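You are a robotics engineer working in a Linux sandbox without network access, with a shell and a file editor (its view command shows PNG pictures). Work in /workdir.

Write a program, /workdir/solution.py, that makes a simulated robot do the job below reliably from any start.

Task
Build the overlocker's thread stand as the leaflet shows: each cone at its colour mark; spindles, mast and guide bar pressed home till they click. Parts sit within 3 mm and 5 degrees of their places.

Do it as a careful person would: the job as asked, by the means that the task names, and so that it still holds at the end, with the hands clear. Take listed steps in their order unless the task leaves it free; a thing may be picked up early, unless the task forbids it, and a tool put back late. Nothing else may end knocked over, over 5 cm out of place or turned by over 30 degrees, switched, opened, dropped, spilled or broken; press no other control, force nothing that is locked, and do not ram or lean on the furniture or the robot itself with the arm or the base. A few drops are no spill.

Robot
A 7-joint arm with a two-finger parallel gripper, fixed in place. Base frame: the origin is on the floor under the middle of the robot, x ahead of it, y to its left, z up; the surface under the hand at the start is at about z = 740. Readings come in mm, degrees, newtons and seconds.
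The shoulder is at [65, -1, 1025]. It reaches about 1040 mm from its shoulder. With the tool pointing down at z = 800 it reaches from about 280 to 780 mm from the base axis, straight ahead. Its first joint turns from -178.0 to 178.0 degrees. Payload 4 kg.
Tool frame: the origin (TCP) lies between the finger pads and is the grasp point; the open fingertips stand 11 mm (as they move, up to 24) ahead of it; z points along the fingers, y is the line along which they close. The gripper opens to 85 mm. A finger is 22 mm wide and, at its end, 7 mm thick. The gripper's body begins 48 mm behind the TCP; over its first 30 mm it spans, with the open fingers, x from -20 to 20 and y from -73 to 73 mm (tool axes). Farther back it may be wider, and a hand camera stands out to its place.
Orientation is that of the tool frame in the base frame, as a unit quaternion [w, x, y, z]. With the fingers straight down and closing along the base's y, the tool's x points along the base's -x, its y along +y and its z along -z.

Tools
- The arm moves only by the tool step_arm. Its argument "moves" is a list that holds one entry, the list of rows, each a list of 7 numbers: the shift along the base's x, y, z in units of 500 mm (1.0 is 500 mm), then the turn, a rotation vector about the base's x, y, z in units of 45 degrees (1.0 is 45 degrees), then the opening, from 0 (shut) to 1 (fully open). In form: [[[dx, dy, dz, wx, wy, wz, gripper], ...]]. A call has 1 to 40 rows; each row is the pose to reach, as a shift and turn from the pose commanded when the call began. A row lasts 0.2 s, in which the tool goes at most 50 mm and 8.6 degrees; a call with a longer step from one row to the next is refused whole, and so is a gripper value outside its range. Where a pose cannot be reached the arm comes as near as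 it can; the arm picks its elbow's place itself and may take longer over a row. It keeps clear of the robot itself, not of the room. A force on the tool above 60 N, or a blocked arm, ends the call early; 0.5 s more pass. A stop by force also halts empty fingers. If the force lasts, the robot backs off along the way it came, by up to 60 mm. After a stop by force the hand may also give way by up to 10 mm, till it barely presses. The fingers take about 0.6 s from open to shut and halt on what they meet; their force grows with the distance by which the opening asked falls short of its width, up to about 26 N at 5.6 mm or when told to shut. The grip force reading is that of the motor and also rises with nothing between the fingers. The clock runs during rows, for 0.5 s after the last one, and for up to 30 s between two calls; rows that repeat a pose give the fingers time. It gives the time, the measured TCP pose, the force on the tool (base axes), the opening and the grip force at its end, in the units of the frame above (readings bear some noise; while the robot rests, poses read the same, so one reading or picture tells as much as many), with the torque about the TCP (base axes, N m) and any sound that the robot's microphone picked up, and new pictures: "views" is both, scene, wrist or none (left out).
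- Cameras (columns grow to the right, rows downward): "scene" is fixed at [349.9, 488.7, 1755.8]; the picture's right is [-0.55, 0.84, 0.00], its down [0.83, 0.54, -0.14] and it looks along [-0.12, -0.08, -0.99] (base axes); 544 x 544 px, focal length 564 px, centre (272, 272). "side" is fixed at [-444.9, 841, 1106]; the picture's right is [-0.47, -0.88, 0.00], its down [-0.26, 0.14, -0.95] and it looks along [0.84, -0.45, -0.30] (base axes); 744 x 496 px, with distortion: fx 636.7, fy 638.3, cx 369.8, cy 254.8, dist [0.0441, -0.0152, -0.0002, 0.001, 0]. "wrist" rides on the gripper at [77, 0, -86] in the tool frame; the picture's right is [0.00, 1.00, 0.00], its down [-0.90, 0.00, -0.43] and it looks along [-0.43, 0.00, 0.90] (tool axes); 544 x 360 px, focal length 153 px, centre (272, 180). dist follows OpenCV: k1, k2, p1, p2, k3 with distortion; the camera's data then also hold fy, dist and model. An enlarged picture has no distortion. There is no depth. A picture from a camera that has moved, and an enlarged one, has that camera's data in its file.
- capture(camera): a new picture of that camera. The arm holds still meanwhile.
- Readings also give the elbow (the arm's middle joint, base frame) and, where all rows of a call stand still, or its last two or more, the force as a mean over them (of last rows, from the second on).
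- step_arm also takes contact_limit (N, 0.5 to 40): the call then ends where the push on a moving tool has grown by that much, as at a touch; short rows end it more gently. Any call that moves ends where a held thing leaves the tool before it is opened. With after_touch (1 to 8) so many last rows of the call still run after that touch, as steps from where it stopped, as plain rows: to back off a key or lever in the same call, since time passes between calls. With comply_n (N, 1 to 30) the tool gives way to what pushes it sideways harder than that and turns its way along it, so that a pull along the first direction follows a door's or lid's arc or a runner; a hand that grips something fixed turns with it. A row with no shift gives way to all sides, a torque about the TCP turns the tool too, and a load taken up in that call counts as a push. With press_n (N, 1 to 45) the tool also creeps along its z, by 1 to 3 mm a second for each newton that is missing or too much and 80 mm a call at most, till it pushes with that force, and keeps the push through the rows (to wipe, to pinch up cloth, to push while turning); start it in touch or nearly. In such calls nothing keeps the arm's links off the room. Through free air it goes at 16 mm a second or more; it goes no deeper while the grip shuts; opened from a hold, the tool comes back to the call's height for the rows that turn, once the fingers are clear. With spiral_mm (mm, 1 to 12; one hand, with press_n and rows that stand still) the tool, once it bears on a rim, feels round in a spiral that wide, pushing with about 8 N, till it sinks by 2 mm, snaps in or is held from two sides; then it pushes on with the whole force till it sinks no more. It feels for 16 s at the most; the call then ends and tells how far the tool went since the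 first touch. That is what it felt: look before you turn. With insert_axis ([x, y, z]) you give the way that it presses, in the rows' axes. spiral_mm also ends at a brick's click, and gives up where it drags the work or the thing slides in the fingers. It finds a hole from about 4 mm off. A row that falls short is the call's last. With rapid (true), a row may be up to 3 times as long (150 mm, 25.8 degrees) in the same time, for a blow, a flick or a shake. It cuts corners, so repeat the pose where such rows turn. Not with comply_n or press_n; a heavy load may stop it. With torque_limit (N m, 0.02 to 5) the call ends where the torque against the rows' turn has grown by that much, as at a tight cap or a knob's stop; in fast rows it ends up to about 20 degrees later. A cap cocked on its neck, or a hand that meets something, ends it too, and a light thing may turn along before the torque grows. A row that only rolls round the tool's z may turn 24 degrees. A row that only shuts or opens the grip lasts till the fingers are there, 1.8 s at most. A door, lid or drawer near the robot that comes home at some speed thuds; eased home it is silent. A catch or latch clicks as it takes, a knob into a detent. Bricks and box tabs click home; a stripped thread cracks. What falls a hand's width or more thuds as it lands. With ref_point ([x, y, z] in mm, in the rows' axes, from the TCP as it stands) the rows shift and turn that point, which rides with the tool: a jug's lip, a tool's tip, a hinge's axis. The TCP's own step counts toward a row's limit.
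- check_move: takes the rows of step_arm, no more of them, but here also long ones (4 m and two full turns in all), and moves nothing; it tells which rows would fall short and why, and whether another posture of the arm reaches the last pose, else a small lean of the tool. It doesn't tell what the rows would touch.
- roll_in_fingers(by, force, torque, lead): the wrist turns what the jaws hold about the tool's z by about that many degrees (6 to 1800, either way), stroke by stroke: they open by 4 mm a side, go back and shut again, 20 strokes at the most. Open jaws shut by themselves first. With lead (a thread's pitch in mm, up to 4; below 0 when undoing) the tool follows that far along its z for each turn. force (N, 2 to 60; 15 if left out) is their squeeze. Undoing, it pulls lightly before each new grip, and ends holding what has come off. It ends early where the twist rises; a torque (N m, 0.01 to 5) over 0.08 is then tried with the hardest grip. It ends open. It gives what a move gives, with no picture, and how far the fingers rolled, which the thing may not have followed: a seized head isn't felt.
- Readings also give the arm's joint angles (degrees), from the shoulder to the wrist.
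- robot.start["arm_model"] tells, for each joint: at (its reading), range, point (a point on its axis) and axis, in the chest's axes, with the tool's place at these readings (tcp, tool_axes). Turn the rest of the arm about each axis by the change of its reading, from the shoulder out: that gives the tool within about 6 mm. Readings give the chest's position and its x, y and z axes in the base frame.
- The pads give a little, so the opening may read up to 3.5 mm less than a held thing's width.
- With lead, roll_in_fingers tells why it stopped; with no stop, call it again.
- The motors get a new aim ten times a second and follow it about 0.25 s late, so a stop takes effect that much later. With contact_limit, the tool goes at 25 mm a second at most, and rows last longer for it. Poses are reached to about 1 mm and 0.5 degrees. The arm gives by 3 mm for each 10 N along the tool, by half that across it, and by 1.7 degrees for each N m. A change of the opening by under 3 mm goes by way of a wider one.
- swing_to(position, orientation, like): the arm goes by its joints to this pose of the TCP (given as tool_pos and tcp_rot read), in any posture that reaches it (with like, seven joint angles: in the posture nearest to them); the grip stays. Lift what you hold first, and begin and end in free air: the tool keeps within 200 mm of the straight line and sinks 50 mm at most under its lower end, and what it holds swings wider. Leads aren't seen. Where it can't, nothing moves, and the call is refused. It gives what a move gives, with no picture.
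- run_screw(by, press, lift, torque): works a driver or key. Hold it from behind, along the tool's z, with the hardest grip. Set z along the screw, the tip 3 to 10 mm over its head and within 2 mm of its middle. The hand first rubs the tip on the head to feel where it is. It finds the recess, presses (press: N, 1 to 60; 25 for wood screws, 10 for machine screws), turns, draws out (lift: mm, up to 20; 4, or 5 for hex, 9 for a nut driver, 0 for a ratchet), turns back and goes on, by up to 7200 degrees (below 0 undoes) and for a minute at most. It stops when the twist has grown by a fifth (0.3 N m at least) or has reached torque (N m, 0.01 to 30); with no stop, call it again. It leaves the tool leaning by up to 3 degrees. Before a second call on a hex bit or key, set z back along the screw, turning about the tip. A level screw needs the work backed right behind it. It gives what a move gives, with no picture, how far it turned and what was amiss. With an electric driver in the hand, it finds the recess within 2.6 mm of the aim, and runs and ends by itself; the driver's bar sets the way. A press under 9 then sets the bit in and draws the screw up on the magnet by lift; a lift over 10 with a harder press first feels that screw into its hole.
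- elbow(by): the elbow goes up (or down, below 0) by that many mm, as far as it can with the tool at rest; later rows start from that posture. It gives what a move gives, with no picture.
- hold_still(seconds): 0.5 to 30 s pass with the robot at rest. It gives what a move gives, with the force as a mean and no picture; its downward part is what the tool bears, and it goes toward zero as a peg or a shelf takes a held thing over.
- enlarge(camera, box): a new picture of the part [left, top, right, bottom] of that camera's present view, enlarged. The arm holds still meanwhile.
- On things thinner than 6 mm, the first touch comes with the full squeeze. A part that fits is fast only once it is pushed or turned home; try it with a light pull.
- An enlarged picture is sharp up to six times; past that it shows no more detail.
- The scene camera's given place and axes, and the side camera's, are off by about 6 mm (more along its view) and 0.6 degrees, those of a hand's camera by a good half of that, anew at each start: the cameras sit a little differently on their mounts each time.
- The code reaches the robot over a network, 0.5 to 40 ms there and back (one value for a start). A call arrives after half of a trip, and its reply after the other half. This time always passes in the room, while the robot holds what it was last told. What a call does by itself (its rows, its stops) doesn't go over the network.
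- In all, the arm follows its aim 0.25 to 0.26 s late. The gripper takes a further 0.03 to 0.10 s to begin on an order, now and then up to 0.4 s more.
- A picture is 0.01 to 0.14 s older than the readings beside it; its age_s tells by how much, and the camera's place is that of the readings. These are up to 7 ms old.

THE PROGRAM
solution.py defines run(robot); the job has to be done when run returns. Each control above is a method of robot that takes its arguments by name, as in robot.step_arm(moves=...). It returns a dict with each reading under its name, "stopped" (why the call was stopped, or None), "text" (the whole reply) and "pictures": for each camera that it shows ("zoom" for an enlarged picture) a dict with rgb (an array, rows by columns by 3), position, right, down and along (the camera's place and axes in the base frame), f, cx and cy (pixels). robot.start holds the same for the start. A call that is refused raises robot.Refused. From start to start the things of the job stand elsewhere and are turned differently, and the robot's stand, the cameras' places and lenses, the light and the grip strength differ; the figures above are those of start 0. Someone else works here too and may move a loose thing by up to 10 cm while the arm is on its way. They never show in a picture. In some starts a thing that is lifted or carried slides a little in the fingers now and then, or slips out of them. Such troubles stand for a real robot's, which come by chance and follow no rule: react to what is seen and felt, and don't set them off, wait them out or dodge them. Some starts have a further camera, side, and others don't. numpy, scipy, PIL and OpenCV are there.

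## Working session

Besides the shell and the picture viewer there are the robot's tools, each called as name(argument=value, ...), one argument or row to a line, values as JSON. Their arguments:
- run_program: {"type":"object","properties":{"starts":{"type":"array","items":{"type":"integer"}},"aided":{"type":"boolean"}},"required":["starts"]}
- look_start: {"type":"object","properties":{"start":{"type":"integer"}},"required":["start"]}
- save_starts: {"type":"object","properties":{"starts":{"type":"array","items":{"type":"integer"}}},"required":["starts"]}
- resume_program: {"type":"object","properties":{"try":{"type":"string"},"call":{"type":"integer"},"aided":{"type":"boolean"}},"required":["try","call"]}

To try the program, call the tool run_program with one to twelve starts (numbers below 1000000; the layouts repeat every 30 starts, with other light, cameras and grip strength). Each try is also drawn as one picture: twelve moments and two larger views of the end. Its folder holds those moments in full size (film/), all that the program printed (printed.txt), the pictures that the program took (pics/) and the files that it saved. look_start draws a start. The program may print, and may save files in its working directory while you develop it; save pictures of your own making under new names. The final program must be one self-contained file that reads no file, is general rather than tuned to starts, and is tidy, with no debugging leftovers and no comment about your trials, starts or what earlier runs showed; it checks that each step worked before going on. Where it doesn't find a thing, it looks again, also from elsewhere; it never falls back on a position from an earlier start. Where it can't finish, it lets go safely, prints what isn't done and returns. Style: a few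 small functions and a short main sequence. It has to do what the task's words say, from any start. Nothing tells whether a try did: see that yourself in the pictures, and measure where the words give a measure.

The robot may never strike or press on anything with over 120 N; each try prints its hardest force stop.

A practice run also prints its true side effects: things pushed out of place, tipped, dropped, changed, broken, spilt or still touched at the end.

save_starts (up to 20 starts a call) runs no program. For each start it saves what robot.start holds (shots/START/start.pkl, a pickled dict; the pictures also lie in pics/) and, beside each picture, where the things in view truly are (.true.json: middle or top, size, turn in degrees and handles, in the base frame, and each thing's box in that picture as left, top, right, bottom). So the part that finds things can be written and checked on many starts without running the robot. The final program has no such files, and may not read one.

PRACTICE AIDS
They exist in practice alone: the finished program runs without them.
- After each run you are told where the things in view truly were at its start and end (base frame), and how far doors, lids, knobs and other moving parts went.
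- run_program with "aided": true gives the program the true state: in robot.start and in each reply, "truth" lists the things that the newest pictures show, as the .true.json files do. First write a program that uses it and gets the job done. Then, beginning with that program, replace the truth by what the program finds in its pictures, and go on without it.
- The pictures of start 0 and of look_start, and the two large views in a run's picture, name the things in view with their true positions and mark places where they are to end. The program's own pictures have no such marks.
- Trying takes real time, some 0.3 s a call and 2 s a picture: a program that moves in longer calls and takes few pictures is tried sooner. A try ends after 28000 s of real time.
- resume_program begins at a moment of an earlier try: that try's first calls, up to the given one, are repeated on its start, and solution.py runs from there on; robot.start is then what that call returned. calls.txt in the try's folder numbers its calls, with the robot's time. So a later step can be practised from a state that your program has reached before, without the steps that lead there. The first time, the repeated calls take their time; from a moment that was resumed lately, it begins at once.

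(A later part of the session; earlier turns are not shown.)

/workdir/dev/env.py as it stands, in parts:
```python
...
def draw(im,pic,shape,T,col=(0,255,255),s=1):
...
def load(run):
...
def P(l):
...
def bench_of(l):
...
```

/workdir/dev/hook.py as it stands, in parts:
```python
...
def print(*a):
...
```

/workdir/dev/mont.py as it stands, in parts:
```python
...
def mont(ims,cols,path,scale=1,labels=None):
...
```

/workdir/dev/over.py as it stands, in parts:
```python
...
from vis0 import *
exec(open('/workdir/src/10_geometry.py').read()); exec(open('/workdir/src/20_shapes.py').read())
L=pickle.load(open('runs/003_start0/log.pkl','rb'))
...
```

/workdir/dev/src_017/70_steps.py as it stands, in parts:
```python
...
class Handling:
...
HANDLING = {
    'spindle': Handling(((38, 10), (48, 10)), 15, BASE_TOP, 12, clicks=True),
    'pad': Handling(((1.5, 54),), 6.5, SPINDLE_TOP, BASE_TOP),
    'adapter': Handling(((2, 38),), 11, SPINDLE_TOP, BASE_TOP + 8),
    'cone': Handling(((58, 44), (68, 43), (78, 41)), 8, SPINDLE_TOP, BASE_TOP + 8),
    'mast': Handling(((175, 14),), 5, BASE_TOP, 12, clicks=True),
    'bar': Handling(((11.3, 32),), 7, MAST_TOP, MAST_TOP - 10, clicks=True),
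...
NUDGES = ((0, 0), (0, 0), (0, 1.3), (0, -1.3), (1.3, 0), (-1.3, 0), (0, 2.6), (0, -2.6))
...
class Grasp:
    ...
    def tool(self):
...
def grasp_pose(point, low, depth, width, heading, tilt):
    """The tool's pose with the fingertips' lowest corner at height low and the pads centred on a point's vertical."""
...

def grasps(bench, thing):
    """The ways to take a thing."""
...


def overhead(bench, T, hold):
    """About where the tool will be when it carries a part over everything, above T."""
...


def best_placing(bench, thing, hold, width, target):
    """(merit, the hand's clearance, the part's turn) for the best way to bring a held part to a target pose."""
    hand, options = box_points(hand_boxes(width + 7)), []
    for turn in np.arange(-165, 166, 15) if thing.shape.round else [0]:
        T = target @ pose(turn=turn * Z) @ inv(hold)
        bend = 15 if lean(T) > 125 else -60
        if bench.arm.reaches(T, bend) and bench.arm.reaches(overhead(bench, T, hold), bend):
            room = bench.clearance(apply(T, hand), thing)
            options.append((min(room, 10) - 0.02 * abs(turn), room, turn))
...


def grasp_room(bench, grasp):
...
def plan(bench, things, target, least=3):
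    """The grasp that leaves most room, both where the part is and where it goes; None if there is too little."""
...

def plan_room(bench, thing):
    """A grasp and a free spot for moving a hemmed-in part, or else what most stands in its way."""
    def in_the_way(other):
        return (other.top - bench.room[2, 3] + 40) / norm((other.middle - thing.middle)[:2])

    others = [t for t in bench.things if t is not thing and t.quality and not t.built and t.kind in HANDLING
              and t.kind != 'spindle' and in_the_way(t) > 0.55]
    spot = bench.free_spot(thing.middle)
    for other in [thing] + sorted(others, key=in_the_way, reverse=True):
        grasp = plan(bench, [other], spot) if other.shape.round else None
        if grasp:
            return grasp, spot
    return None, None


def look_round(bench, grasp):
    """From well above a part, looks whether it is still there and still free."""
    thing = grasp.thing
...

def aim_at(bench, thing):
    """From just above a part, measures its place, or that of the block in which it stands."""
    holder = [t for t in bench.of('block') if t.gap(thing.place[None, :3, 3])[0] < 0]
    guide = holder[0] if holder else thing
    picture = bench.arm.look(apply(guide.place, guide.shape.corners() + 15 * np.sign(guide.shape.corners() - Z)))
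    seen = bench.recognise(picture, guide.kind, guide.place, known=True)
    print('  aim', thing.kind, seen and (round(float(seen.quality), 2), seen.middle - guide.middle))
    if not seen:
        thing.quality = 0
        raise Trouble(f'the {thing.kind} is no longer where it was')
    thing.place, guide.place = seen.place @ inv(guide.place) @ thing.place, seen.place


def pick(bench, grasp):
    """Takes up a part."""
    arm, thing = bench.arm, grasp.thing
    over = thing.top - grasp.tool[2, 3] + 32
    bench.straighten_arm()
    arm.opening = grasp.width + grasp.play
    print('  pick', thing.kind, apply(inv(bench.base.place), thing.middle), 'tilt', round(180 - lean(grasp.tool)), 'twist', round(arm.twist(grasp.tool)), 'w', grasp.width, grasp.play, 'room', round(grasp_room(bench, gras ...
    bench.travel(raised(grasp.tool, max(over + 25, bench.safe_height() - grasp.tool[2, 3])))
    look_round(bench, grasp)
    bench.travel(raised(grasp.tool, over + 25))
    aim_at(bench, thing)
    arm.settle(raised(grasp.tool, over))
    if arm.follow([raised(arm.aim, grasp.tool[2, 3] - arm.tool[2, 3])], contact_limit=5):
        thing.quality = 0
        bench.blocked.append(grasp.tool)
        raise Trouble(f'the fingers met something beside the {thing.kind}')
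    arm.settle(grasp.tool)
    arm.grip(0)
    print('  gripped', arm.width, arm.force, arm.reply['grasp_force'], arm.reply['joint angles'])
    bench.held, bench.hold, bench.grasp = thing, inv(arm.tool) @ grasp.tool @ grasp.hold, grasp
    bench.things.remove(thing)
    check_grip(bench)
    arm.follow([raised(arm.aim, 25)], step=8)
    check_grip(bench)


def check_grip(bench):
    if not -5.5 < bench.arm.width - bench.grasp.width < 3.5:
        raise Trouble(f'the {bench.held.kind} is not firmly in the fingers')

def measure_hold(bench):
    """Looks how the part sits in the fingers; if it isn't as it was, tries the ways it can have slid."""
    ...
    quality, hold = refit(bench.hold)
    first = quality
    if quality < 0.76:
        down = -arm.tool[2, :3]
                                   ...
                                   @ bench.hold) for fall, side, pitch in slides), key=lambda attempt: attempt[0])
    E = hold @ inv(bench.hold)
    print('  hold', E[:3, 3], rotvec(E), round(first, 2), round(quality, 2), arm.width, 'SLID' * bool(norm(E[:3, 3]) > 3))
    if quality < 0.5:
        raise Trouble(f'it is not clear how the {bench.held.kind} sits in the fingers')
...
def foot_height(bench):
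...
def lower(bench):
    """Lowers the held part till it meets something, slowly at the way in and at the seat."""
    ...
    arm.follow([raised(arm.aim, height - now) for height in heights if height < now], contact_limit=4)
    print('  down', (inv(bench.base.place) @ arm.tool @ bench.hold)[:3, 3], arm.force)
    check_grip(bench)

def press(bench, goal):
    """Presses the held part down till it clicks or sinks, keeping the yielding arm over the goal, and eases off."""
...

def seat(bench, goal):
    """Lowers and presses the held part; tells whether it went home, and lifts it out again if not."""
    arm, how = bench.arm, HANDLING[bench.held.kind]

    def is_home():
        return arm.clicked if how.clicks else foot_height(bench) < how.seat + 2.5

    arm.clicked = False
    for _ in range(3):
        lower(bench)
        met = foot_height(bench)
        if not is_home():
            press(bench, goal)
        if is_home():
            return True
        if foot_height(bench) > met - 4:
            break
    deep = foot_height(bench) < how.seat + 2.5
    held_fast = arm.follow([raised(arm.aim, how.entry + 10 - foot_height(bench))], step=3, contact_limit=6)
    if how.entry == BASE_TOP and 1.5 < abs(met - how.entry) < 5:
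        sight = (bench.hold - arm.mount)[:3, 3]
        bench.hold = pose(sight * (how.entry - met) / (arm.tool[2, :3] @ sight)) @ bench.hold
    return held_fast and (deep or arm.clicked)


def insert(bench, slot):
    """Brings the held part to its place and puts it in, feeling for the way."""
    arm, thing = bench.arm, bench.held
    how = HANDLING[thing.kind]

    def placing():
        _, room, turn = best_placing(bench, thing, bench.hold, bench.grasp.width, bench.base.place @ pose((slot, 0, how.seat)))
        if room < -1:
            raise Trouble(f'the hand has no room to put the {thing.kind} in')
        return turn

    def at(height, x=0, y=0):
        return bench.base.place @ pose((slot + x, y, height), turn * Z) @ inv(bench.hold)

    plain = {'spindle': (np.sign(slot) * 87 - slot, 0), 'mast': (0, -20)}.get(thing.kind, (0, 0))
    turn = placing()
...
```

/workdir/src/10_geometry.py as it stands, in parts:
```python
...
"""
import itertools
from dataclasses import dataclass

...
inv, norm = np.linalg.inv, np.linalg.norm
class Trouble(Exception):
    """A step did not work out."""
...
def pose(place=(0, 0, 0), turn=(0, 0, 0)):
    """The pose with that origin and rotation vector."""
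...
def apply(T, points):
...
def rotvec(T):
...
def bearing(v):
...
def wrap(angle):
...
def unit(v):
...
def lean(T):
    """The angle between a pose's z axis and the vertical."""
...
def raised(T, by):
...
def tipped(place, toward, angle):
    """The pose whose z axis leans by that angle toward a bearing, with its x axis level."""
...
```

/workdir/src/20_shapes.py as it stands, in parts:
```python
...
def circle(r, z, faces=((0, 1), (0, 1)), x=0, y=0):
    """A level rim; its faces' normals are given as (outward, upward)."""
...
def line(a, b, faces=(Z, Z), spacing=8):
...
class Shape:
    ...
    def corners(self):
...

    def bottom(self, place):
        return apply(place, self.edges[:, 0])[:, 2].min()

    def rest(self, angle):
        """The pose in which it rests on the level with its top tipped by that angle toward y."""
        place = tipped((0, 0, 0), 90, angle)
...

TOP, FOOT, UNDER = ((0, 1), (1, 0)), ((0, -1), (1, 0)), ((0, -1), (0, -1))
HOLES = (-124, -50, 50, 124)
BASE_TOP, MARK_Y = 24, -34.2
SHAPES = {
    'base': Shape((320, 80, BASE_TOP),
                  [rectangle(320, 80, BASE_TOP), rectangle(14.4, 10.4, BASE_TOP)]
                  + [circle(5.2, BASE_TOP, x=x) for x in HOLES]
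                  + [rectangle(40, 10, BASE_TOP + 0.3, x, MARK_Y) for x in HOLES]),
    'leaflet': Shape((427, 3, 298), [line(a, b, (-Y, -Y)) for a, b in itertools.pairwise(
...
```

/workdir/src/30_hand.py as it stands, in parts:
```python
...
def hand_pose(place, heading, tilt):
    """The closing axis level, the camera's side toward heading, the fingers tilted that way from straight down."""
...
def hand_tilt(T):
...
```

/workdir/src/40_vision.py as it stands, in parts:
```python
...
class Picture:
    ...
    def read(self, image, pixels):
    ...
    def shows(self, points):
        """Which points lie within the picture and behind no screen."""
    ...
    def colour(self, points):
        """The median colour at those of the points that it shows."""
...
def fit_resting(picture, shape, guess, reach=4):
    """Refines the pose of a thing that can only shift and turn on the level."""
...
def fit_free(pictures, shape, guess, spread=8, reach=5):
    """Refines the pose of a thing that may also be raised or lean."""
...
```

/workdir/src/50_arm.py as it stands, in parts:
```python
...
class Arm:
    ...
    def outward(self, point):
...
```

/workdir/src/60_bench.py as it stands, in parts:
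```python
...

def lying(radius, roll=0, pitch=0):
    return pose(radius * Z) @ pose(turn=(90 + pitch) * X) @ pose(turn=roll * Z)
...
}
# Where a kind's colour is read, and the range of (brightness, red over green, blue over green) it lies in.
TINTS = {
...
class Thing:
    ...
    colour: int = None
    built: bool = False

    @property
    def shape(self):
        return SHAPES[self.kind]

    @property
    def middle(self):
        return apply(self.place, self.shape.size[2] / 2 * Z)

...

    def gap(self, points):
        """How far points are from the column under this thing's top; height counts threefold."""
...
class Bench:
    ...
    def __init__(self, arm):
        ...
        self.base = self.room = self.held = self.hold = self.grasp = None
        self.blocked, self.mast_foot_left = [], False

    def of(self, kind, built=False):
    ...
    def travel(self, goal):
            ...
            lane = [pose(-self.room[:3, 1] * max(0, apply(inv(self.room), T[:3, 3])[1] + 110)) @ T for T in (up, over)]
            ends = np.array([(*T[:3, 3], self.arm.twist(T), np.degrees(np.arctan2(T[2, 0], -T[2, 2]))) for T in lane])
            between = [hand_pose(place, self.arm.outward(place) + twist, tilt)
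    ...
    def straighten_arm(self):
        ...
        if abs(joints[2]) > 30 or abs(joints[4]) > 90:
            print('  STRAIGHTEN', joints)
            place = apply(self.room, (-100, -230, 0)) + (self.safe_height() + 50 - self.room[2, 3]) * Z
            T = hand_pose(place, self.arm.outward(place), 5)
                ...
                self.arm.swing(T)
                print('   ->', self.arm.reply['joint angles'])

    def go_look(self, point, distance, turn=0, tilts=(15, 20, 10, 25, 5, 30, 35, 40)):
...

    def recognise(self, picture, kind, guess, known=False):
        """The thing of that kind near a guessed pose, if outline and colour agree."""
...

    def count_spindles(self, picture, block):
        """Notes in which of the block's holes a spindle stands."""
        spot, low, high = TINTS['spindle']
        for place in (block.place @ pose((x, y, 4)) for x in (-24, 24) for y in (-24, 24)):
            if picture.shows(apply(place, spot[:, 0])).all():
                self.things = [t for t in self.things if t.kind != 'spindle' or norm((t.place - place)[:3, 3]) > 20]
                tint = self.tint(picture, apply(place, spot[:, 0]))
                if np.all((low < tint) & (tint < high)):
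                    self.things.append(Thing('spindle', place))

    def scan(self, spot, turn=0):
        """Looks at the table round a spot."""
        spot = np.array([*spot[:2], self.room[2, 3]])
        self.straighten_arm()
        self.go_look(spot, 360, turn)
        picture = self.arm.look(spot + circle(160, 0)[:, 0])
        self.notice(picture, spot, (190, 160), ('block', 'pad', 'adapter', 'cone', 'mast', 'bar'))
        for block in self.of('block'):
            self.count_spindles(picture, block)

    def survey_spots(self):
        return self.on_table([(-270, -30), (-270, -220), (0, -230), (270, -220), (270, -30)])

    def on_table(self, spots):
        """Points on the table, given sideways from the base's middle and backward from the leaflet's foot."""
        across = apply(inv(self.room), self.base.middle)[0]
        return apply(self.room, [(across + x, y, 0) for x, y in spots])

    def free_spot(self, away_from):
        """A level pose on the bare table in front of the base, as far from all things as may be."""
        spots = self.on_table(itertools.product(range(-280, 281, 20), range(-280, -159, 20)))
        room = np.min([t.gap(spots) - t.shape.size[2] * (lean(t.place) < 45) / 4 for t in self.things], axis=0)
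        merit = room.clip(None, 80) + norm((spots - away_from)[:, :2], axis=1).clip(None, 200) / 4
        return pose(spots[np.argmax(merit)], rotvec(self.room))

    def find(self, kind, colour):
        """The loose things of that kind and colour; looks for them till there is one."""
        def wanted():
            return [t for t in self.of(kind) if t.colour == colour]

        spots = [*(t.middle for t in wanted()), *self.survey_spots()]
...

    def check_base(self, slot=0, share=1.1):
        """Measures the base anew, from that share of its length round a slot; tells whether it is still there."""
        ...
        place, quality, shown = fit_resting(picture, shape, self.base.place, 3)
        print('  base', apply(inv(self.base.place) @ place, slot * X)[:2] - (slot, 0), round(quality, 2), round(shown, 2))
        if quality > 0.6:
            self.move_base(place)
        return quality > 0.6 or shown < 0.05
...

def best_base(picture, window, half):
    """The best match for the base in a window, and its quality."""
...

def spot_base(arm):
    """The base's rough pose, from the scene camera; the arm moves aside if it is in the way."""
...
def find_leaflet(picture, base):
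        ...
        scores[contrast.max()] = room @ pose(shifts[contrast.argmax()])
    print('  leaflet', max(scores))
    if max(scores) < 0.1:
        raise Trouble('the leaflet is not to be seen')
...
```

```bash
cd /workdir; python3 - <<'EOF'
def sub(path, old, new, count=1):
    s=open(path).read()
    assert s.count(old)>=1, (path, old[:60])
    open(path,'w').write(s.replace(old,new,count))
def between(path, a, b, new):
    s=open(path).read(); i=s.index(a); j=s.index(b,i) if b else len(s)
    open(path,'w').write(s[:i]+new+s[j:])
f='src/60_bench.py'
between(f,'def lying(','# Where a kind','''# How each kind is laid out: (the lean of its axis, the level of its clearest edges, the turns to try).
LAID_OUT = {
    'base': (0, BASE_TOP, np.arange(0, 360, 2)),
    'block': (0, 22, np.arange(0, 90, 5)),
    'pad': (0, 8, [0]),
    'adapter': (0, 34, [0]),
    'cone': (0, 108, [0]),
    'mast': (90, 10, np.arange(0, 180, 1.5)),
    'bar': (0, 10, np.arange(0, 180, 1.5)),
}
# The leans in which a part may come to rest after a fall, the steadiest first.
LEANS = {'spindle': (90, 0), 'pad': (0, 30, 75), 'adapter': (0, 100, 180), 'cone': (0, 94), 'mast': (90, 70),
         'bar': (0,)}
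''')
sub(f,'''    built: bool = False
''','''    built: bool = False
    astray: bool = False    # found again after a mishap; it may rest on other things
''')
sub(f,'''        self.blocked, self.mast_foot_left = [], False
''','''        self.blocked = []
''')
sub(f,'''            print('  STRAIGHTEN', joints)
''','''            print('  STRAIGHTEN', joints)  #dbg
''')
sub(f,'''                print('   ->', self.arm.reply['joint angles'])
''','')
sub(f,"np.degrees(np.arctan2(T[2, 0], -T[2, 2]))) for T in lane])","hand_tilt(T)) for T in lane])")
between(f,'    def recognise(','    def count_spindles','''    def has_its_colour(self, picture, thing):
        """Whether a thing looks like its kind in colour; notes a cone's thread colour."""
        spot, low, high = TINTS[thing.kind]
        thread = circle(16, 99)
        if thing.shape.round and lean(thing.place) > 45:
            width, _, length = thing.shape.size
            spot = thread = np.vstack([line((x, 0, 0.2 * length), (x, 0, 0.8 * length))
                                       for x in (-width / 5, width / 5)])
        if thing.kind == 'cone':
            gaps = norm(self.marks - self.tint(picture, apply(thing.place, thread[:, 0])), axis=1)
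            thing.colour = int(np.argmin(gaps))
            if spot is thread:
                return gaps.min() < 0.7
        tint = self.tint(picture, apply(thing.place, spot[:, 0]))
        return np.all((low < tint) & (tint < high))

    def see_again(self, picture, thing):
        """Measures a known thing anew; it becomes doubtful if it isn't there."""
        place, quality, shown = fit_resting(picture, thing.shape, thing.place)
        seen = quality > 0.55 and shown > 0.35
        thing.place, thing.quality = (place, quality + 0.05) if seen else (thing.place, 0)
        return seen

    def notice(self, picture, spot, half, kinds):
        """Brings what is known of these kinds round a spot up to date, as far as they rest as they were laid out."""
        window = pose((*spot[:2], self.room[2, 3]), rotvec(self.room))
        kept = [t for t in self.things if t.built]
        loose = [t for t in self.things if not t.built]
        for thing in loose:
            if (thing.kind in kinds and (abs(apply(inv(window), thing.middle)[:2]) < half).all()
                    and picture.shows(apply(thing.place, thing.shape.corners())).all()):
                self.see_again(picture, thing)
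        for kind in kinds:
            for place, quality, shown in matches(picture, kind, window, half, 6):
                thing = Thing(kind, place, quality)
                if quality > 0.62 and shown > 0.8 and self.has_its_colour(picture, thing):
                    loose.append(thing)
        for thing in sorted(loose, key=lambda t: (not t.quality, not t.astray, t.kind == 'pad', t.kind == 'mast',
                                                  -t.quality)):
            if thing.astray and thing.quality or self.is_possible(thing, kept):
                kept.append(thing)
        self.things = kept

    def is_possible(self, thing, others):
        """Whether a thing could be where it seems to be, beside the others."""
        core = apply(thing.place, thing.shape.corners() * (0.6, 0.6, 1))
        core = np.vstack([core, thing.middle]) * (1, 1, 0) + (self.room[2, 3] + 1) * Z
        rivals = [t for t in others if {t.kind, thing.kind} != {'spindle', 'block'}]
        alike = sum((t.kind, t.colour) == (thing.kind, thing.colour) for t in others)
        most = 8 if thing.quality and thing.count > 1 else thing.count
        return alike < most and self.room_gap(core).min() > 0 and all(t.gap(core).min() > 0 for t in rivals)

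''')
sub(f,'''    @property
    def middle(self):''','''    @property
    def count(self):
        """How many like it there are."""
        return 4 if self.kind in ('spindle', 'pad', 'adapter') else 1

    @property
    def middle(self):''')
between(f,'    def count_spindles','    def check_base','''    def count_spindles(self, picture, block):
        """Notes in which of the block's holes a spindle stands."""
        holes = [Thing('spindle', block.place @ pose((x, y, 4))) for x in (-24, 24) for y in (-24, 24)]
        if block.quality and picture.shows(np.array([apply(t.place, 74 * Z) for t in holes])).all():
            self.things = [t for t in self.things if t.kind != 'spindle' or t.built or t.astray]
            self.things += [t for t in holes if self.has_its_colour(picture, t)]

    def scan(self, spot, turn=0, but=None):
        """Looks at the table round a spot, for all kinds but one."""
        spot = np.array([*spot[:2], self.room[2, 3]])
        self.straighten_arm()
        self.go_look(spot, 360, turn)
        picture = self.arm.look(spot + circle(160, 0)[:, 0])
        self.notice(picture, spot, (190, 160), [kind for kind in LAID_OUT if kind not in ('base', but)])
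        for block in self.of('block'):
            self.count_spindles(picture, block)
        return picture

    def survey_spots(self):
        return self.on_table([(-270, -30), (-270, -220), (0, -230), (270, -220), (270, -30)])

    def on_table(self, spots):
        """Points on the table, given sideways from the base's middle and backward from the leaflet's foot."""
        across = apply(inv(self.room), self.base.middle)[0]
        return apply(self.room, [(across + x, y, 0) for x, y in spots])

    def free_spot(self, thing, angle):
        """A pose with that lean on the bare table in front of the base, well away from all things; or None."""
        rest = pose(turn=rotvec(self.room) + 90 * Z * (angle > 45)) @ thing.shape.rest(angle)
        rest = pose(-apply(rest, thing.shape.size[2] / 2 * Z) * (1, 1, 0)) @ rest
        spots = self.on_table(itertools.product(range(-280, 281, 20), range(-280, -159, 20)))
        points = (spots[:, None] + apply(rest, thing.shape.edges[::2, 0]) * (1, 1, 0)).reshape(-1, 3)
        gaps = [(t.gap(points).reshape(len(spots), -1).min(1), t.top - self.room[2, 3]) for t in self.things]
        room = np.min([gap - height / 4 for gap, height in gaps], axis=0)
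        best = np.argmax(room.clip(None, 55) + norm((spots - thing.middle)[:, :2], axis=1).clip(None, 200) / 8)
        return pose(spots[best]) @ rest if min(gap[best] for gap, _ in gaps) > 8 else None

    # ---- searching

    def suspects(self, picture, spot, wanted):
        """What looks most like the wanted part round a spot, in any pose, or at the place where it is to go."""
        shape, guesses = wanted.shape, [wanted.place]
        for x, y, angle, floor in itertools.product((-110, 0, 110), (-110, 0, 110), LEANS[wanted.kind], (0, BASE_TOP)):
            window = pose((*spot[:2], self.room[2, 3] + floor), rotvec(self.room)) @ pose((x, y, 0))
            rest = shape.rest(angle)
            turns = np.arange(0, 360, 300 / max(shape.size)) if angle % 180 or not shape.round else [0]
            guesses += propose(picture, shape, rest, apply(rest, shape.size[2] / 2 * Z)[2], window, (55, 55), turns, 2)
        fits = [fit_free([picture], shape, guess) for guess in guesses]
        found = [Thing(wanted.kind, place, quality * shown, astray=True) for place, quality, shown in fits]
        known, best = [t for t in self.things if t.kind == wanted.kind and t.quality], []
        for thing in sorted(found, key=lambda t: -t.quality):
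            if (thing.quality > 0.5 and self.room_gap(thing.middle + 10 * Z) > 0
                    and all(norm((thing.middle - t.middle)[:2]) > 15 for t in known + best)
                    and self.has_its_colour(picture, thing) and thing.colour == wanted.colour):
                best.append(thing)
        print('  suspects', [(apply(inv(self.base.place), t.middle).round(), round(lean(t.place)), round(t.quality, 2)) for t in best])  #dbg
        return best[:3]

    def examine(self, thing):
        """Measures a suspect from two sides, and notes it if it is really there."""
        sight, pictures = unit(thing.middle - (self.arm.tool @ self.arm.mount)[:3, 3]), []
        for turn in (-45, 45):
            self.go_look(thing.middle, 200, turn, (30, 35, 25, 40, 20, 15, 45))
            pictures.append(self.arm.look(thing.middle + circle(max(thing.shape.size) / 2 + 15, 0)[:, 0]))
        turns = [pose(), end_for_end(thing.shape)] if thing.kind == 'spindle' else [pose()]
        place, thing.quality, shown = max((fit_free(pictures, thing.shape, pose(sight * depth) @ thing.place @ turn)
                                           for depth in range(-30, 31, 6) for turn in turns), key=lambda f: f[1])
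        if lean(place) < 4:
            place = pose(place[:3, 3], bearing(place[:3, 0]) * Z)
        floors = [self.room[2, 3]] + [t.top for t in self.things if t.quality and t.gap(place[None, :3, 3])[0] < 15]
        step = min(np.subtract(floors, thing.shape.bottom(place)), key=abs)
        thing.place = raised(place, step if abs(step) < 3 else 0)
        print('  examine', apply(inv(self.base.place), thing.middle), round(lean(place), 1), round(bearing((inv(self.base.place) @ place)[:3, 2])), round(step, 1), round(thing.quality, 2), round(shown, 2))  #dbg
        if thing.quality > 0.6 and shown > 0.5 and self.room_gap(thing.middle) > 0:
            self.things.append(thing)

    def find(self, wanted):
        """The loose parts like the wanted one; searches till all of them, or at last any, are accounted for."""
        def alike():
            return [t for t in self.things if (t.kind, t.colour) == (wanted.kind, wanted.colour)]

        def loose():
            return [t for t in alike() if t.quality and not t.built]

        def missing():
            return sum(t.quality > 0 for t in alike()) < wanted.count

        last = [t.middle for t in alike() if not t.quality][-1:]
        spots = [*last, *self.survey_spots(), self.base.middle]
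        spots.sort(key=lambda spot: norm(spot - spots[0]) if last else 0)
        for turn in (0, 50, -50):
            for spot in itertools.takewhile(lambda _: missing(), spots):
                picture = self.scan(spot, turn, but=wanted.kind)
                for suspect in self.suspects(picture, spot, wanted) if missing() else []:
                    if missing():
                        self.examine(suspect)
            if loose():
                self.things = [t for t in self.things if t.quality or t not in alike()]
                return [t for t in loose() if t.astray] or loose()
        raise Trouble(f'no loose {wanted.kind} is to be seen')

    # ---- the base

''')
sub(f,"        spots.sort(key=lambda spot: norm(spot - spots[0]) if last else 0)\n","        spots.sort(key=lambda spot: sum(norm(spot - point) for point in last))\n")
sub(f,"round(quality, 2), round(shown, 2))\n        if quality > 0.6:\n","round(quality, 2), round(shown, 2))  #dbg\n        if quality > 0.6:\n")
sub(f,"    print('  leaflet', max(scores))\n","    print('  leaflet', max(scores))  #dbg\n")
between(f,'def best_base(','def spot_base','''def matches(picture, kind, window, half, count, reach=4):
    """(pose, quality, share shown) of the best matches in a window for a kind as it is laid out."""
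    shape, (angle, level, turns) = SHAPES[kind], LAID_OUT[kind]
    guesses = propose(picture, shape, shape.rest(angle), level, window, half, turns, count)
    return [fit_resting(picture, shape, guess, reach) for guess in guesses]


def best_base(picture, window, half):
    """The best match for the base in a window, and its quality."""
    fits = [(place, quality * shown) for place, quality, shown in matches(picture, 'base', window, half, 3, 6)]
    return max(fits, key=lambda f: f[1], default=(None, 0))


''')
sub('src/20_shapes.py','''        return apply(place, self.edges[:, 0])[:, 2].min()
''','''        """The height of its lowest point."""
        rim = circle(self.size[0] / 2, 0)[:, 0] if self.round else self.corners()
        return apply(place, np.vstack([rim, self.edges[:, 0]]))[:, 2].min()
''')
sub('src/20_shapes.py','''

TOP, FOOT''','''
    def end_for_end(self):
        return pose(self.size[2] * Z, 180 * X)


TOP, FOOT''')
sub(f,'end_for_end(thing.shape)','thing.shape.end_for_end()')

f='src/70_steps.py'
sub(f,"Handling(((38, 10), (48, 10)), 15,","Handling(((38, 10), (48, 10), (22, 10), (2, 10)), 15,")
sub(f,"Handling(((58, 44), (68, 43), (78, 41)), 8,","Handling(((58, 44), (68, 43), (78, 41), (35, 48)), 8,")
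sub(f,"Handling(((175, 14),), 5,","Handling(((170, 14), (120, 14), (70, 14)), 5,")
between(f,'def grasps(','def overhead','''def standing_grips(thing, height, width, outward):
    """(tool pose, width, dislike) for taking a part that stands about upright."""
    frame = tipped(thing.place[:3, 3], bearing(thing.place[:3, 2]), lean(thing.place))
    frame = frame @ pose(turn=-bearing(frame[:3, 0]) * Z)
    headings = outward + np.arange(-165, 166, 15) if thing.shape.round else bearing(thing.place[:3, 1]) + np.r_[0, 180]
    for heading, tilt in itertools.product(headings, range(-30, 51, 5)):
        T = frame @ grasp_pose((0, 0), height, HANDLING[thing.kind].depth, width, heading, tilt)
        yield T, width, 0.15 * abs(tilt - 15) + 0.03 * abs(wrap(heading - outward))


def lying_grips(thing, height, width, _):
    """(tool pose, width, dislike) for taking a part that lies, with the fingers slanted along its axis."""
    point = apply(thing.place, (height + HANDLING[thing.kind].depth) * Z)
    for heading, tilt in itertools.product(bearing(thing.place[:3, 2]) + np.r_[0, 180], (-30, -20, 15)):
        across = abs(hand_pose(point, heading, tilt)[:3, 1] @ thing.place[:3, :3])
        width = width if thing.shape.round else thing.shape.size[np.argmax(across)]
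        sink = min(10, thing.shape.size[:2].min() / 2 - 1.5)
        yield grasp_pose(point, point[2] - sink, sink + 1.5, width, heading, tilt), width, 0.15 * abs(tilt + 30)


def grasps(bench, thing):
    """The ways to take a thing."""
    grips = standing_grips if lean(thing.place) < 45 else lying_grips
    for rank, grip in enumerate(HANDLING[thing.kind].grips):
        for T, width, dislike in grips(thing, *grip, bench.arm.outward(thing.middle)):
            at = inv(thing.place) @ T
            spin = bearing(at[:3, 1]) if thing.shape.round else 180 * (at[0, 1] < 0)
            for play in (14, 7):
                yield Grasp(thing, at, inv(at) @ pose(turn=spin * Z), width, play, dislike + 3 * rank + 14 - play)


''')
sub(f,"np.arange(-165, 166, 15) if thing.shape.round else [0]:","np.arange(-165, 181, 15) if thing.shape.round else (0, 180):")
sub(f,'''        if bench.arm.reaches(T, bend) and bench.arm.reaches(overhead(bench, T, hold), bend):
''','''        if (-35 < hand_tilt(T) < 75 and abs(T[2, 1]) < 0.3
                and bench.arm.reaches(T, bend) and bench.arm.reaches(overhead(bench, T, hold), bend)):
''')
between(f,'def plan_room(','def look_round','''def plan_room(bench, thing):
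    """A grasp and a free spot for moving a part that is hemmed in or lies awkwardly, or else what is in its way."""
    def in_the_way(other):
        return (other.top - bench.room[2, 3] + 40) / (other.gap(thing.middle[None] * (1, 1, 0))[0].clip(0) + 25)

    others = [t for t in bench.things if t is not thing and t.quality and not t.built and t.kind in HANDLING
              and t.kind != 'spindle' and in_the_way(t) > 0.55]
    for other in [thing] + sorted(others, key=in_the_way, reverse=True):
        for angle in LEANS[other.kind][:2]:
            spot = bench.free_spot(other, angle) if angle < lean(other.place) + 30 else None
            grasp = spot is not None and plan(bench, [other], spot)
            if grasp:
                return grasp, spot
    return None, None


''')
between(f,'def aim_at(','def check_grip','''def aim_at(bench, thing):
    """From just above a part, measures its place, or that of the block in which it stands."""
    guide = bench.of('block')[0] if thing.kind == 'spindle' and not thing.astray else thing
    along, before = [t for t in bench.of('spindle') if guide is not thing and not t.astray], guide.place
    picture = bench.arm.look(apply(guide.place, guide.shape.corners() + 15 * np.sign(guide.shape.corners() - Z)))
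    seen = bench.see_again(picture, guide)
    print('  aim', thing.kind, round(guide.quality, 2), (guide.place - before)[:3, 3])  #dbg
    for spindle in along:
        spindle.place, spindle.quality = guide.place @ inv(before) @ spindle.place, guide.quality
    if not seen:
        raise Trouble(f'the {thing.kind} is no longer where it was')


def pick(bench, grasp):
    """Takes up a part."""
    arm, thing = bench.arm, grasp.thing
    over = thing.top - grasp.tool[2, 3] + 32
    bench.straighten_arm()
    arm.opening = grasp.width + grasp.play
    print('  pick', thing.kind, apply(inv(bench.base.place), thing.middle), 'tilt', round(hand_tilt(grasp.tool)), 'twist', round(arm.twist(grasp.tool)), 'w', grasp.width, grasp.play, 'room', round(grasp_room(bench, grasp)))  #dbg
    bench.travel(raised(grasp.tool, max(over + 25, bench.safe_height() - grasp.tool[2, 3])))
    look_round(bench, grasp)
    bench.travel(raised(grasp.tool, over + 25))
    aim_at(bench, thing)
    arm.settle(raised(grasp.tool, over))
    thing.quality = 0
    if arm.follow([raised(arm.aim, grasp.tool[2, 3] - arm.tool[2, 3])], contact_limit=5):
        bench.blocked.append(grasp.tool)
        raise Trouble(f'the fingers met something beside the {thing.kind}')
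    arm.settle(grasp.tool)
    arm.grip(0)
    print('  gripped', arm.width, arm.force, arm.reply['grasp_force'], arm.reply['joint angles'])  #dbg
    bench.grasp = grasp
    check_grip(bench)
    bench.held, bench.hold = thing, inv(arm.tool) @ grasp.tool @ grasp.hold
    bench.things.remove(thing)
    arm.follow([raised(arm.aim, 25)], step=8)
    check_grip(bench)


''')
sub(f,"raise Trouble(f'the {bench.held.kind} is not firmly in the fingers')","raise Trouble(f'the {bench.grasp.thing.kind} is not firmly in the fingers')")
sub(f,"    first = quality\n","    first = quality  #dbg\n")
sub(f,"    E = hold @ inv(bench.hold)\n","    E = hold @ inv(bench.hold)  #dbg\n")
sub(f,"bool(norm(E[:3, 3]) > 3))\n","bool(norm(E[:3, 3]) > 3))  #dbg\n")
s=open(f).read().replace("[:3, 3], arm.force)\n","[:3, 3], arm.force)  #dbg\n");open(f,'w').write(s)
between(f,'def seat(',None,'''def seat(bench, goal):
    """Lowers and presses the held part, and lifts it out again unless it went home: 'home', 'loose' or 'missed'."""
    arm, how = bench.arm, HANDLING[bench.held.kind]

    def is_deep():
        return foot_height(bench) < how.seat + 2.5

    def is_home():
        return arm.clicked if how.clicks else is_deep()

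    arm.clicked = False
    for _ in range(3):
        lower(bench)
        met = foot_height(bench)
        if not is_home():
            press(bench, goal)
        if is_home():
            return 'home'
        if foot_height(bench) > met - 4:
            break
    deep = is_deep()
    held_fast = arm.follow([raised(arm.aim, how.entry + 10 - foot_height(bench))], step=3, contact_limit=6)
    if how.entry == BASE_TOP and 1.5 < abs(met - how.entry) < 5:
        sight = (bench.hold - arm.mount)[:3, 3]
        bench.hold = pose(sight * (how.entry - met) / (arm.tool[2, :3] @ sight)) @ bench.hold
    return 'home' if held_fast and (deep or arm.clicked) else 'loose' if deep else 'missed'


def insert(bench, slot):
    """Brings the held part to its place and puts it in, feeling for the way."""
    arm, thing, grasp = bench.arm, bench.held, bench.grasp
    how, outcomes = HANDLING[thing.kind], []

    def placing():
        _, room, turn = best_placing(bench, thing, bench.hold, grasp.width, bench.seat(thing.kind, slot))
        if room < -1:
            raise Trouble(f'the hand has no room to put the {thing.kind} in')
        return turn

    def at(height, x=0, y=0):
        return bench.base.place @ pose((slot + x, y, height), turn * Z) @ inv(bench.hold)

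    plain = {'spindle': (np.sign(slot) * 87 - slot, 0), 'mast': (0, -20)}.get(thing.kind, (0, 0))
    turn = placing()
    bench.travel(overhead(bench, at(how.entry, 0, -100), bench.hold))
    bench.find_base()
    bench.travel(at(how.entry + 30, *plain))
    print('  joints', arm.reply['joint angles'], 'turn', turn)  #dbg
    for nudge in NUDGES:
        measure_hold(bench)
        placing()
        arm.follow([at(how.entry + 30), at(how.entry + 10)])
        if not bench.check_base(slot, 0.6):
            raise Trouble('the base is no longer where it was')
        arm.settle(at(how.entry + 4, *nudge))
        outcomes.append(seat(bench, at(how.seat, *nudge)))
        if 'home' in outcomes:
            thing.place = bench.seat(thing.kind, slot)
            return
        arm.follow([at(how.entry + 30), at(how.entry + 30, *plain)])
        if outcomes.count('loose') == 2 and lean(thing.place) > 45:
            bench.hold, grasp.hold = (hold @ thing.shape.end_for_end() for hold in (bench.hold, grasp.hold))
            raise Trouble(f'this end of the {thing.kind} does not click')
    raise Trouble(f'the {thing.kind} does not go in')


def set_down(bench, place):
    """Lowers the held part to a pose on the table till it touches, and lets go."""
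    arm, thing = bench.arm, bench.held
    bench.travel(raised(place, 45) @ inv(bench.hold))
    arm.follow([raised(arm.aim, -60)], step=4, contact_limit=4)
    print('  set down', thing.kind, thing.shape.bottom(arm.tool @ bench.hold) - bench.room[2, 3])  #dbg
    thing.place = place
    let_go(bench)


def let_go(bench):
    """Opens the fingers a little and lifts them clear of the part."""
    arm, thing = bench.arm, bench.held
    arm.follow([arm.tool])
    arm.grip(arm.width + 8)
    bench.things.append(thing)
    bench.held, thing.quality = None, 1
    arm.follow([raised(arm.aim, max(30, thing.top + 45 - arm.tool[2, 3]))], step=15)


def sits_at(thing, place):
    off = inv(place) @ thing.place
    return norm(off[:2, 3]) < 3 and abs(off[2, 3]) < 5 and lean(off) < 5


def is_seen_in_place(bench, thing):
    picture = bench.arm.look(apply(thing.place, thing.shape.corners() * 1.15))
    place, quality, _ = fit_free([picture], thing.shape, thing.place, 1.5, 3)
    print('  seat', (inv(thing.place) @ place)[:3, 3], round(lean(place), 1), round(quality, 2))  #dbg
    return quality > 0.55 and sits_at(thing, place)


def fetch(bench, wanted):
    """Takes up a part so that it can go to its place; first makes room for that if need be."""
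    for _ in range(4):
        things = bench.find(wanted)
        grasp = plan(bench, things, wanted.place)
        aside, spot = (None, None) if grasp else plan_room(bench, things[0])
        if not aside:
            break
        print('  ASIDE', aside.thing.kind, aside.thing.colour, apply(inv(bench.base.place), spot[:3, 3]), round(lean(spot)))  #dbg
        pick(bench, aside)
        set_down(bench, spot @ pose(turn=best_placing(bench, aside.thing, bench.hold, aside.width, spot)[2] * Z))
    grasp = grasp or plan(bench, things, wanted.place, least=0)
    if not grasp:
        raise Trouble(f'the hand has no room to take the {wanted.kind}')
    pick(bench, grasp)
    return grasp.thing


def build_in(bench, kind, slot, colour):
    """One step of the leaflet: a part goes to its place, and is heard or seen to be there."""
    print('STEP', (kind, slot, colour), ' '.join(f'{t.kind[:2]}{t.colour if t.colour is not None else ""}{"" if t.quality else "?"}' for t in sorted(bench.things, key=lambda t: t.kind) if not t.built))  #dbg
    wanted, clicks = Thing(kind, bench.seat(kind, slot), colour=colour), HANDLING[kind].clicks
    thing = next((t for t in bench.find(wanted) if not clicks and sits_at(t, wanted.place)), None)
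    if not thing:
        thing = fetch(bench, wanted)
        insert(bench, slot)
        let_go(bench)
        if not clicks and not is_seen_in_place(bench, thing):
            thing.quality = 0
            raise Trouble(f'the {kind} is not seen in its place')
    thing.place, thing.built = bench.seat(kind, slot), True


def recover(bench):
    """Gets the hand empty and clear after a mishap: what it still holds goes back to where it was."""
    arm, thing = bench.arm, bench.held
    print('  recover', arm.width, apply(inv(bench.base.place), arm.tool[:3, 3]), arm.reply['stopped'])  #dbg
    if thing and arm.opening == 0:
        set_down(bench, bench.grasp.tool @ bench.grasp.hold)
    elif thing:
        thing.place, thing.astray, bench.held = pose((*arm.tool[:2, 3], bench.room[2, 3])), True, None
        bench.things.append(thing)
    elif arm.opening == 0:
        arm.grip(arm.width + 8)
    arm.follow([raised(arm.aim, max(0, bench.safe_height() - arm.aim[2, 3]))], step=15)
    arm.grip(85)


''')
sub('src/60_bench.py','''    # ---- the base

''','''    # ---- the base

    def seat(self, kind, slot):
        """The pose of a part that is home."""
        return self.base.place @ pose((slot, 0, HANDLING[kind].seat))

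''')
open('src/90_main.py','w').write('''# ---------------------------------------------------------------- the job

STEPS = [(kind, slot, mark if kind == 'cone' else None) for kind in ('spindle', 'pad', 'adapter', 'cone')
         for mark, slot in enumerate(HOLES)] + [('mast', 0, None), ('bar', 0, None)]


def persist(action, tries, remedy=None):
    """Does something; after a mishap, applies the remedy and tries again."""
    for attempt in range(tries):
        try:
            if attempt and remedy:
                remedy()
            return action()
        except Trouble as trouble:
            print('TROUBLE', trouble)  #dbg
            if attempt == tries - 1:
                raise


def survey(bench):
    for spot in bench.survey_spots():
        bench.scan(spot)


def inspect(bench):
    """From well clear of the stand, looks whether the cones, the mast and the bar are still in place."""
    doubted = [t for t in bench.things if t.built and t.kind in ('cone', 'mast', 'bar')]
    for turn in (0, 40, -40):
        if doubted:
            bench.go_look(bench.base.middle + 120 * Z, 330, turn, (45, 40, 50, 35))
            doubted = [t for t in doubted if not is_seen_in_place(bench, t)]
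    if doubted:
        raise Trouble('not seen in place: ' + ', '.join(t.kind for t in doubted))


def run(robot):
    arm, bench, left = Arm(robot), None, list(STEPS)
    try:
        bench = persist(lambda: set_up(arm), 3)
        persist(lambda: survey(bench), 3, lambda: recover(bench))
        left = prepare(bench, left)  #dbg
        while left:
            persist(lambda: build_in(bench, *left[0]), 8, lambda: recover(bench))
            left.pop(0)
        persist(lambda: inspect(bench), 2, lambda: recover(bench))
        print('The thread stand is built.')
    except Trouble as trouble:
        print(f'Stopped: {trouble}. Not done:', ', '.join(kind for kind, *_ in left) or 'the last check')
        if bench:
            with contextlib.suppress(Trouble):
                persist(lambda: recover(bench), 3)


def prepare(bench, left): return left  #dbg
''')
sub('src/10_geometry.py','import itertools\n','import contextlib\nimport itertools\n')
EOF
cat > dev/t5.py <<'EOF'
from env import *
import sys
run=sys.argv[1];kind=sys.argv[2];D=load(run);L=D['log']
for i in map(int,sys.argv[3:]):
    l=L[i];b=bench_of(l);p=P(l)
    eye,al=p.camera[:3,3],p.camera[:3,:3]@unit(np.array([*((np.array(l['rgb'].shape[1::-1])/2-p.centre)/p.f),1]));spot=eye+al*(740-eye[2])/al[2]
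    b.things=[t for t in b.things if t.kind!=kind or t.built or t.quality]
    t0=time.time();S=b.suspects(p,spot,Thing(kind,b.seat(kind,124)));print(i,round(time.time()-t0,1),[(apply(inv(b.base.place),t['centre']).round(),t['tilt']) for t in l['truth'] if t['tilt']>3])
    im=l['rgb'].copy()
    for t in S: draw(im,p,t.shape,t.place)
    ims=globals().setdefault('ims',[]);ims.append(im)
mont(ims,3,'/workdir/pics/show.png')
EOF
cd dev; python3 t5.py 017_start5 pad 55 57; python3 t5.py 016_start3 spindle 23 29 35
```

```text
  suspects [(array([-201.,  -25.,    1.]), 6, np.float64(0.72))]
55 3.8 [(array([-231.,  151.,   25.]), 74)]
  suspects [(array([-222.,   -7.,    2.]), 1, np.float64(0.54)), (array([-233.,  140.,   50.]), 76, np.float64(0.51))]
57 4.1 [(array([-231.,  151.,   25.]), 74)]
  suspects [(array([ 137., -173.,   30.]), 88, np.float64(0.58))]
23 2.7 [(array([ 151., -168.,    5.]), 90)]
  suspects [(array([171., -73.,  34.]), 93, np.float64(0.89)), (array([125., -39.,   4.]), 91, np.float64(0.7)), (array([108., -35.,  25.]), 90, np.float64(0.7)), (array([ 146., -167.,   31.]), 91, np.float64(0.6)), (array([ 70., -36.,  27.]), 87, np.float64(0.57)), (array([156.,  -4.,  31.]), 94, np.float64(0.53)), (array([ 29., -28.,   5.]), 89, np.float64(0.52))]
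29 3.4 [(array([ -40., -379., -717.]), 94), (array([ 151., -168.,    5.]), 90)]
  suspects [(array([145., -94.,  62.]), 5, np.float64(0.66)), (array([ 36., -36.,   4.]), 92, np.float64(0.65)), (array([ 151., -172.,    8.]), 86, np.float64(0.61)), (array([ -4., -36.,   5.]), 92, np.float64(0.6)), (array([-66., -36.,   4.]), 91, np.float64(0.59)), (array([ 70., -35.,   5.]), 91, np.float64(0.57)), (array([ 23., -48.,  28.]), 90, np.float64(0.55)), (array([ -55., -180.,   29.]), 92, np.float64(0.54))]
35 3.1 [(array([ -40., -379., -717.]), 94), (array([ 156., -171.,    5.]), 90)]
```

View /workdir/pics/show.png

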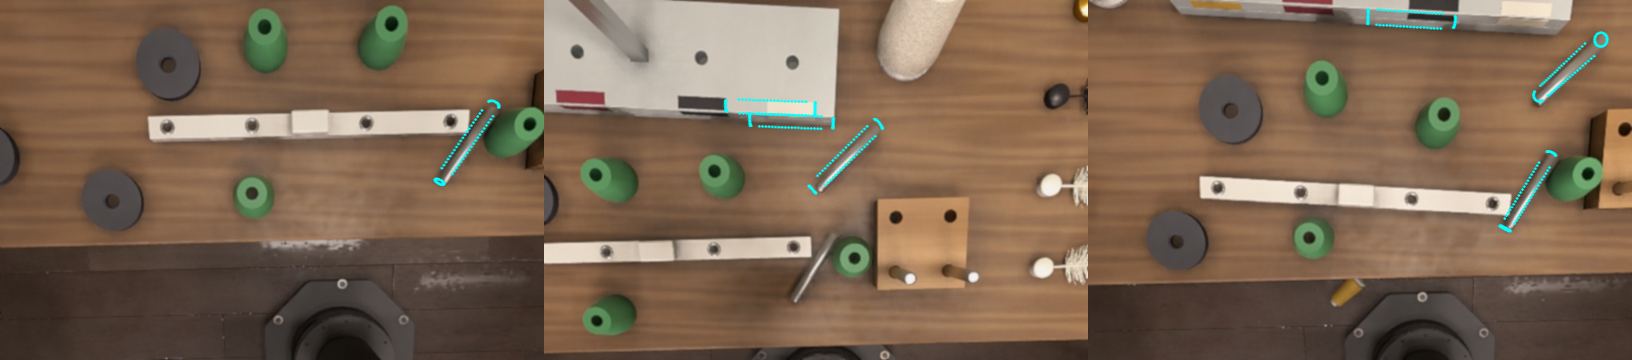

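```bash
cd /workdir; cat > dev/ed.py <<'EOF'
def sub(path, old, new, count=1):
    s=open(path).read()
    assert s.count(old)>=1, (path, old[:60])
    open(path,'w').write(s.replace(old,new,count))
def between(path, a, b, new):
    s=open(path).read(); i=s.index(a); j=s.index(b,i) if b else len(s)
    open(path,'w').write(s[:i]+new+s[j:])
EOF
python3 - <<'EOF'
import sys;sys.path.insert(0,'dev')
from ed import *
f='src/60_bench.py'
sub(f,'''    def suspects(self, picture, spot, wanted):
        """What looks most like the wanted part round a spot, in any pose, or at the place where it is to go."""
        shape, guesses = wanted.shape, [wanted.place]
''','''    def is_borne(self, thing, within):
        """Whether a part rests on something, rather than in the air or inside another thing."""
        points = apply(thing.place, thing.shape.skin())
        others = [t for t in self.things if t.quality and not (t.kind == 'spindle' and t.built)]
        return abs(min([self.room_gap(points).min()] + [t.gap(points).min() for t in others])) < 3 * within

    def suspects(self, picture, spot, wanted):
        """What looks most like the wanted part round a spot, in any pose, or at the place where it is to go."""
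        shape, guesses = wanted.shape, [wanted.place]
        picture.screens += [t.screen for t in self.things if t.quality]
''')
sub(f,"if (thing.quality > 0.5 and self.room_gap(thing.middle + 10 * Z) > 0\n","if (thing.quality > 0.45 and self.is_borne(thing, 7)\n")
sub(f,"        if thing.quality > 0.6 and shown > 0.5 and self.room_gap(thing.middle) > 0:","        if thing.quality > 0.6 and shown > 0.5 and self.is_borne(thing, 3):")
sub(f,'''    def gap(self, points):''','''    @property
    def screen(self):
        """A box that hides what lies behind this thing."""
        return self.place, *self.shape.corners()[[0, -1]] * ((0.75, 0.75, 1) if self.shape.round else 1)

    def gap(self, points):''')
sub('src/20_shapes.py','''    def bottom(self, place):
        """The height of its lowest point."""
        rim = circle(self.size[0] / 2, 0)[:, 0] if self.round else self.corners()
        return apply(place, np.vstack([rim, self.edges[:, 0]]))[:, 2].min()
''','''    def skin(self):
        """Points all over its surface."""
        rings = [np.c_[r * np.cos(a), r * np.sin(a), z + 0 * a] for r, z, *_ in self.flanks[::2]
                 for a in [np.radians(np.arange(0, 360, 30))]]
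        return np.vstack([self.edges[:, 0], *rings])

    def bottom(self, place):
        return apply(place, self.skin())[:, 2].min()
''')
sub(f,"round(t.quality, 2)) for t in best])  #dbg","float(round(t.quality, 2)), self.tint(picture, apply(t.place, line((0, 0, 10), (0, 0, 64))[:, 0]))) for t in best])  #dbg")
EOF
cd dev; python3 t5.py 017_start5 pad 55 57; python3 t5.py 016_start3 spindle 23 29 35 33 27 37
```

```text
  suspects []
55 4.8 [(array([-231.,  151.,   25.]), 74)]
  suspects [(array([-233.,  140.,   50.]), 76, 0.51, array([-1.23,  0.25, -0.26], dtype=float32))]
57 5.0 [(array([-231.,  151.,   25.]), 74)]
  suspects [(array([ 137., -173.,   30.]), 88, 0.59, array([-0.59,  0.06, -0.06], dtype=float32)), (array([ -12., -323.,   36.]), 5, 0.49, array([-1.01,  0.04,  0.  ], dtype=float32)), (array([   3., -263.,    5.]), 90, 0.48, array([-0.26,  0.03,  0.01], dtype=float32))]
23 3.5 [(array([ 151., -168.,    5.]), 90)]
  suspects [(array([109., -35.,  26.]), 91, 0.65, array([ 0.18,  0.02, -0.04], dtype=float32)), (array([ 146., -167.,   31.]), 91, 0.6, array([-0.7 ,  0.08, -0.07], dtype=float32)), (array([174., -67.,   7.]), 89, 0.55, array([-0.39,  0.06, -0.05], dtype=float32)), (array([156.,  -5.,  32.]), 97, 0.53, array([ 0.12, -0.02, -0.  ], dtype=float32)), (array([ 36., -37.,  30.]), 90, 0.51, array([-0.78,  0.02,  0.01], dtype=float32)), (array([124.,  31.,  30.]), 89, 0.49, array([ 0.05, -0.01, -0.01], dtype=float32))]
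29 3.5 [(array([ -40., -379., -717.]), 94), (array([ 151., -168.,    5.]), 90)]
  suspects [(array([ 151., -172.,    8.]), 86, 0.61, array([-0.57,  0.08, -0.07], dtype=float32)), (array([153., -87.,  37.]), 2, 0.58, array([-0.34,  0.05, -0.05], dtype=float32)), (array([ 31., -48.,  29.]), 91, 0.57, array([-0.54,  0.02,  0.01], dtype=float32)), (array([ -55., -180.,   29.]), 92, 0.54, array([ 0.2 ,  0.01, -0.02], dtype=float32)), (array([  16., -186.,    5.]), 89, 0.48, array([ 0.22,  0.  , -0.01], dtype=float32)), (array([106., -37.,  28.]), 91, 0.46, array([ 0.15,  0.01, -0.03], dtype=float32))]
35 3.4 [(array([ -40., -379., -717.]), 94), (array([ 156., -171.,    5.]), 90)]
  suspects [(array([ 68., -36.,  27.]), 92, 0.65, array([-0.79,  0.02,  0.  ], dtype=float32)), (array([ 138., -164.,   31.]), 90, 0.64, array([-0.6 ,  0.07, -0.05], dtype=float32)), (array([106., -36.,  29.]), 91, 0.61, array([ 0.17,  0.01, -0.03], dtype=float32)), (array([165., -69.,  30.]), 88, 0.58, array([-0.41,  0.06, -0.05], dtype=float32)), (array([ 33., -37.,  29.]), 90, 0.52, array([-0.46,  0.01,  0.  ], dtype=float32))]
33 3.6 [(array([ -40., -379., -717.]), 94), (array([ 151., -168.,    5.]), 90)]
  suspects [(array([ 153., -168.,    4.]), 90, 0.51, array([-0.62,  0.09, -0.06], dtype=float32)), (array([157.,  -3.,  29.]), 91, 0.5, array([ 0.07, -0.01, -0.01], dtype=float32)), (array([127., -35.,  30.]), 91, 0.49, array([ 0.12,  0.03, -0.07], dtype=float32))]
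27 3.8 [(array([ -40., -379., -717.]), 94), (array([ 151., -168.,    5.]), 90)]
  suspects []
37 3.2 [(array([ -40., -379., -717.]), 94), (array([ 156., -171.,    5.]), 90)]
```

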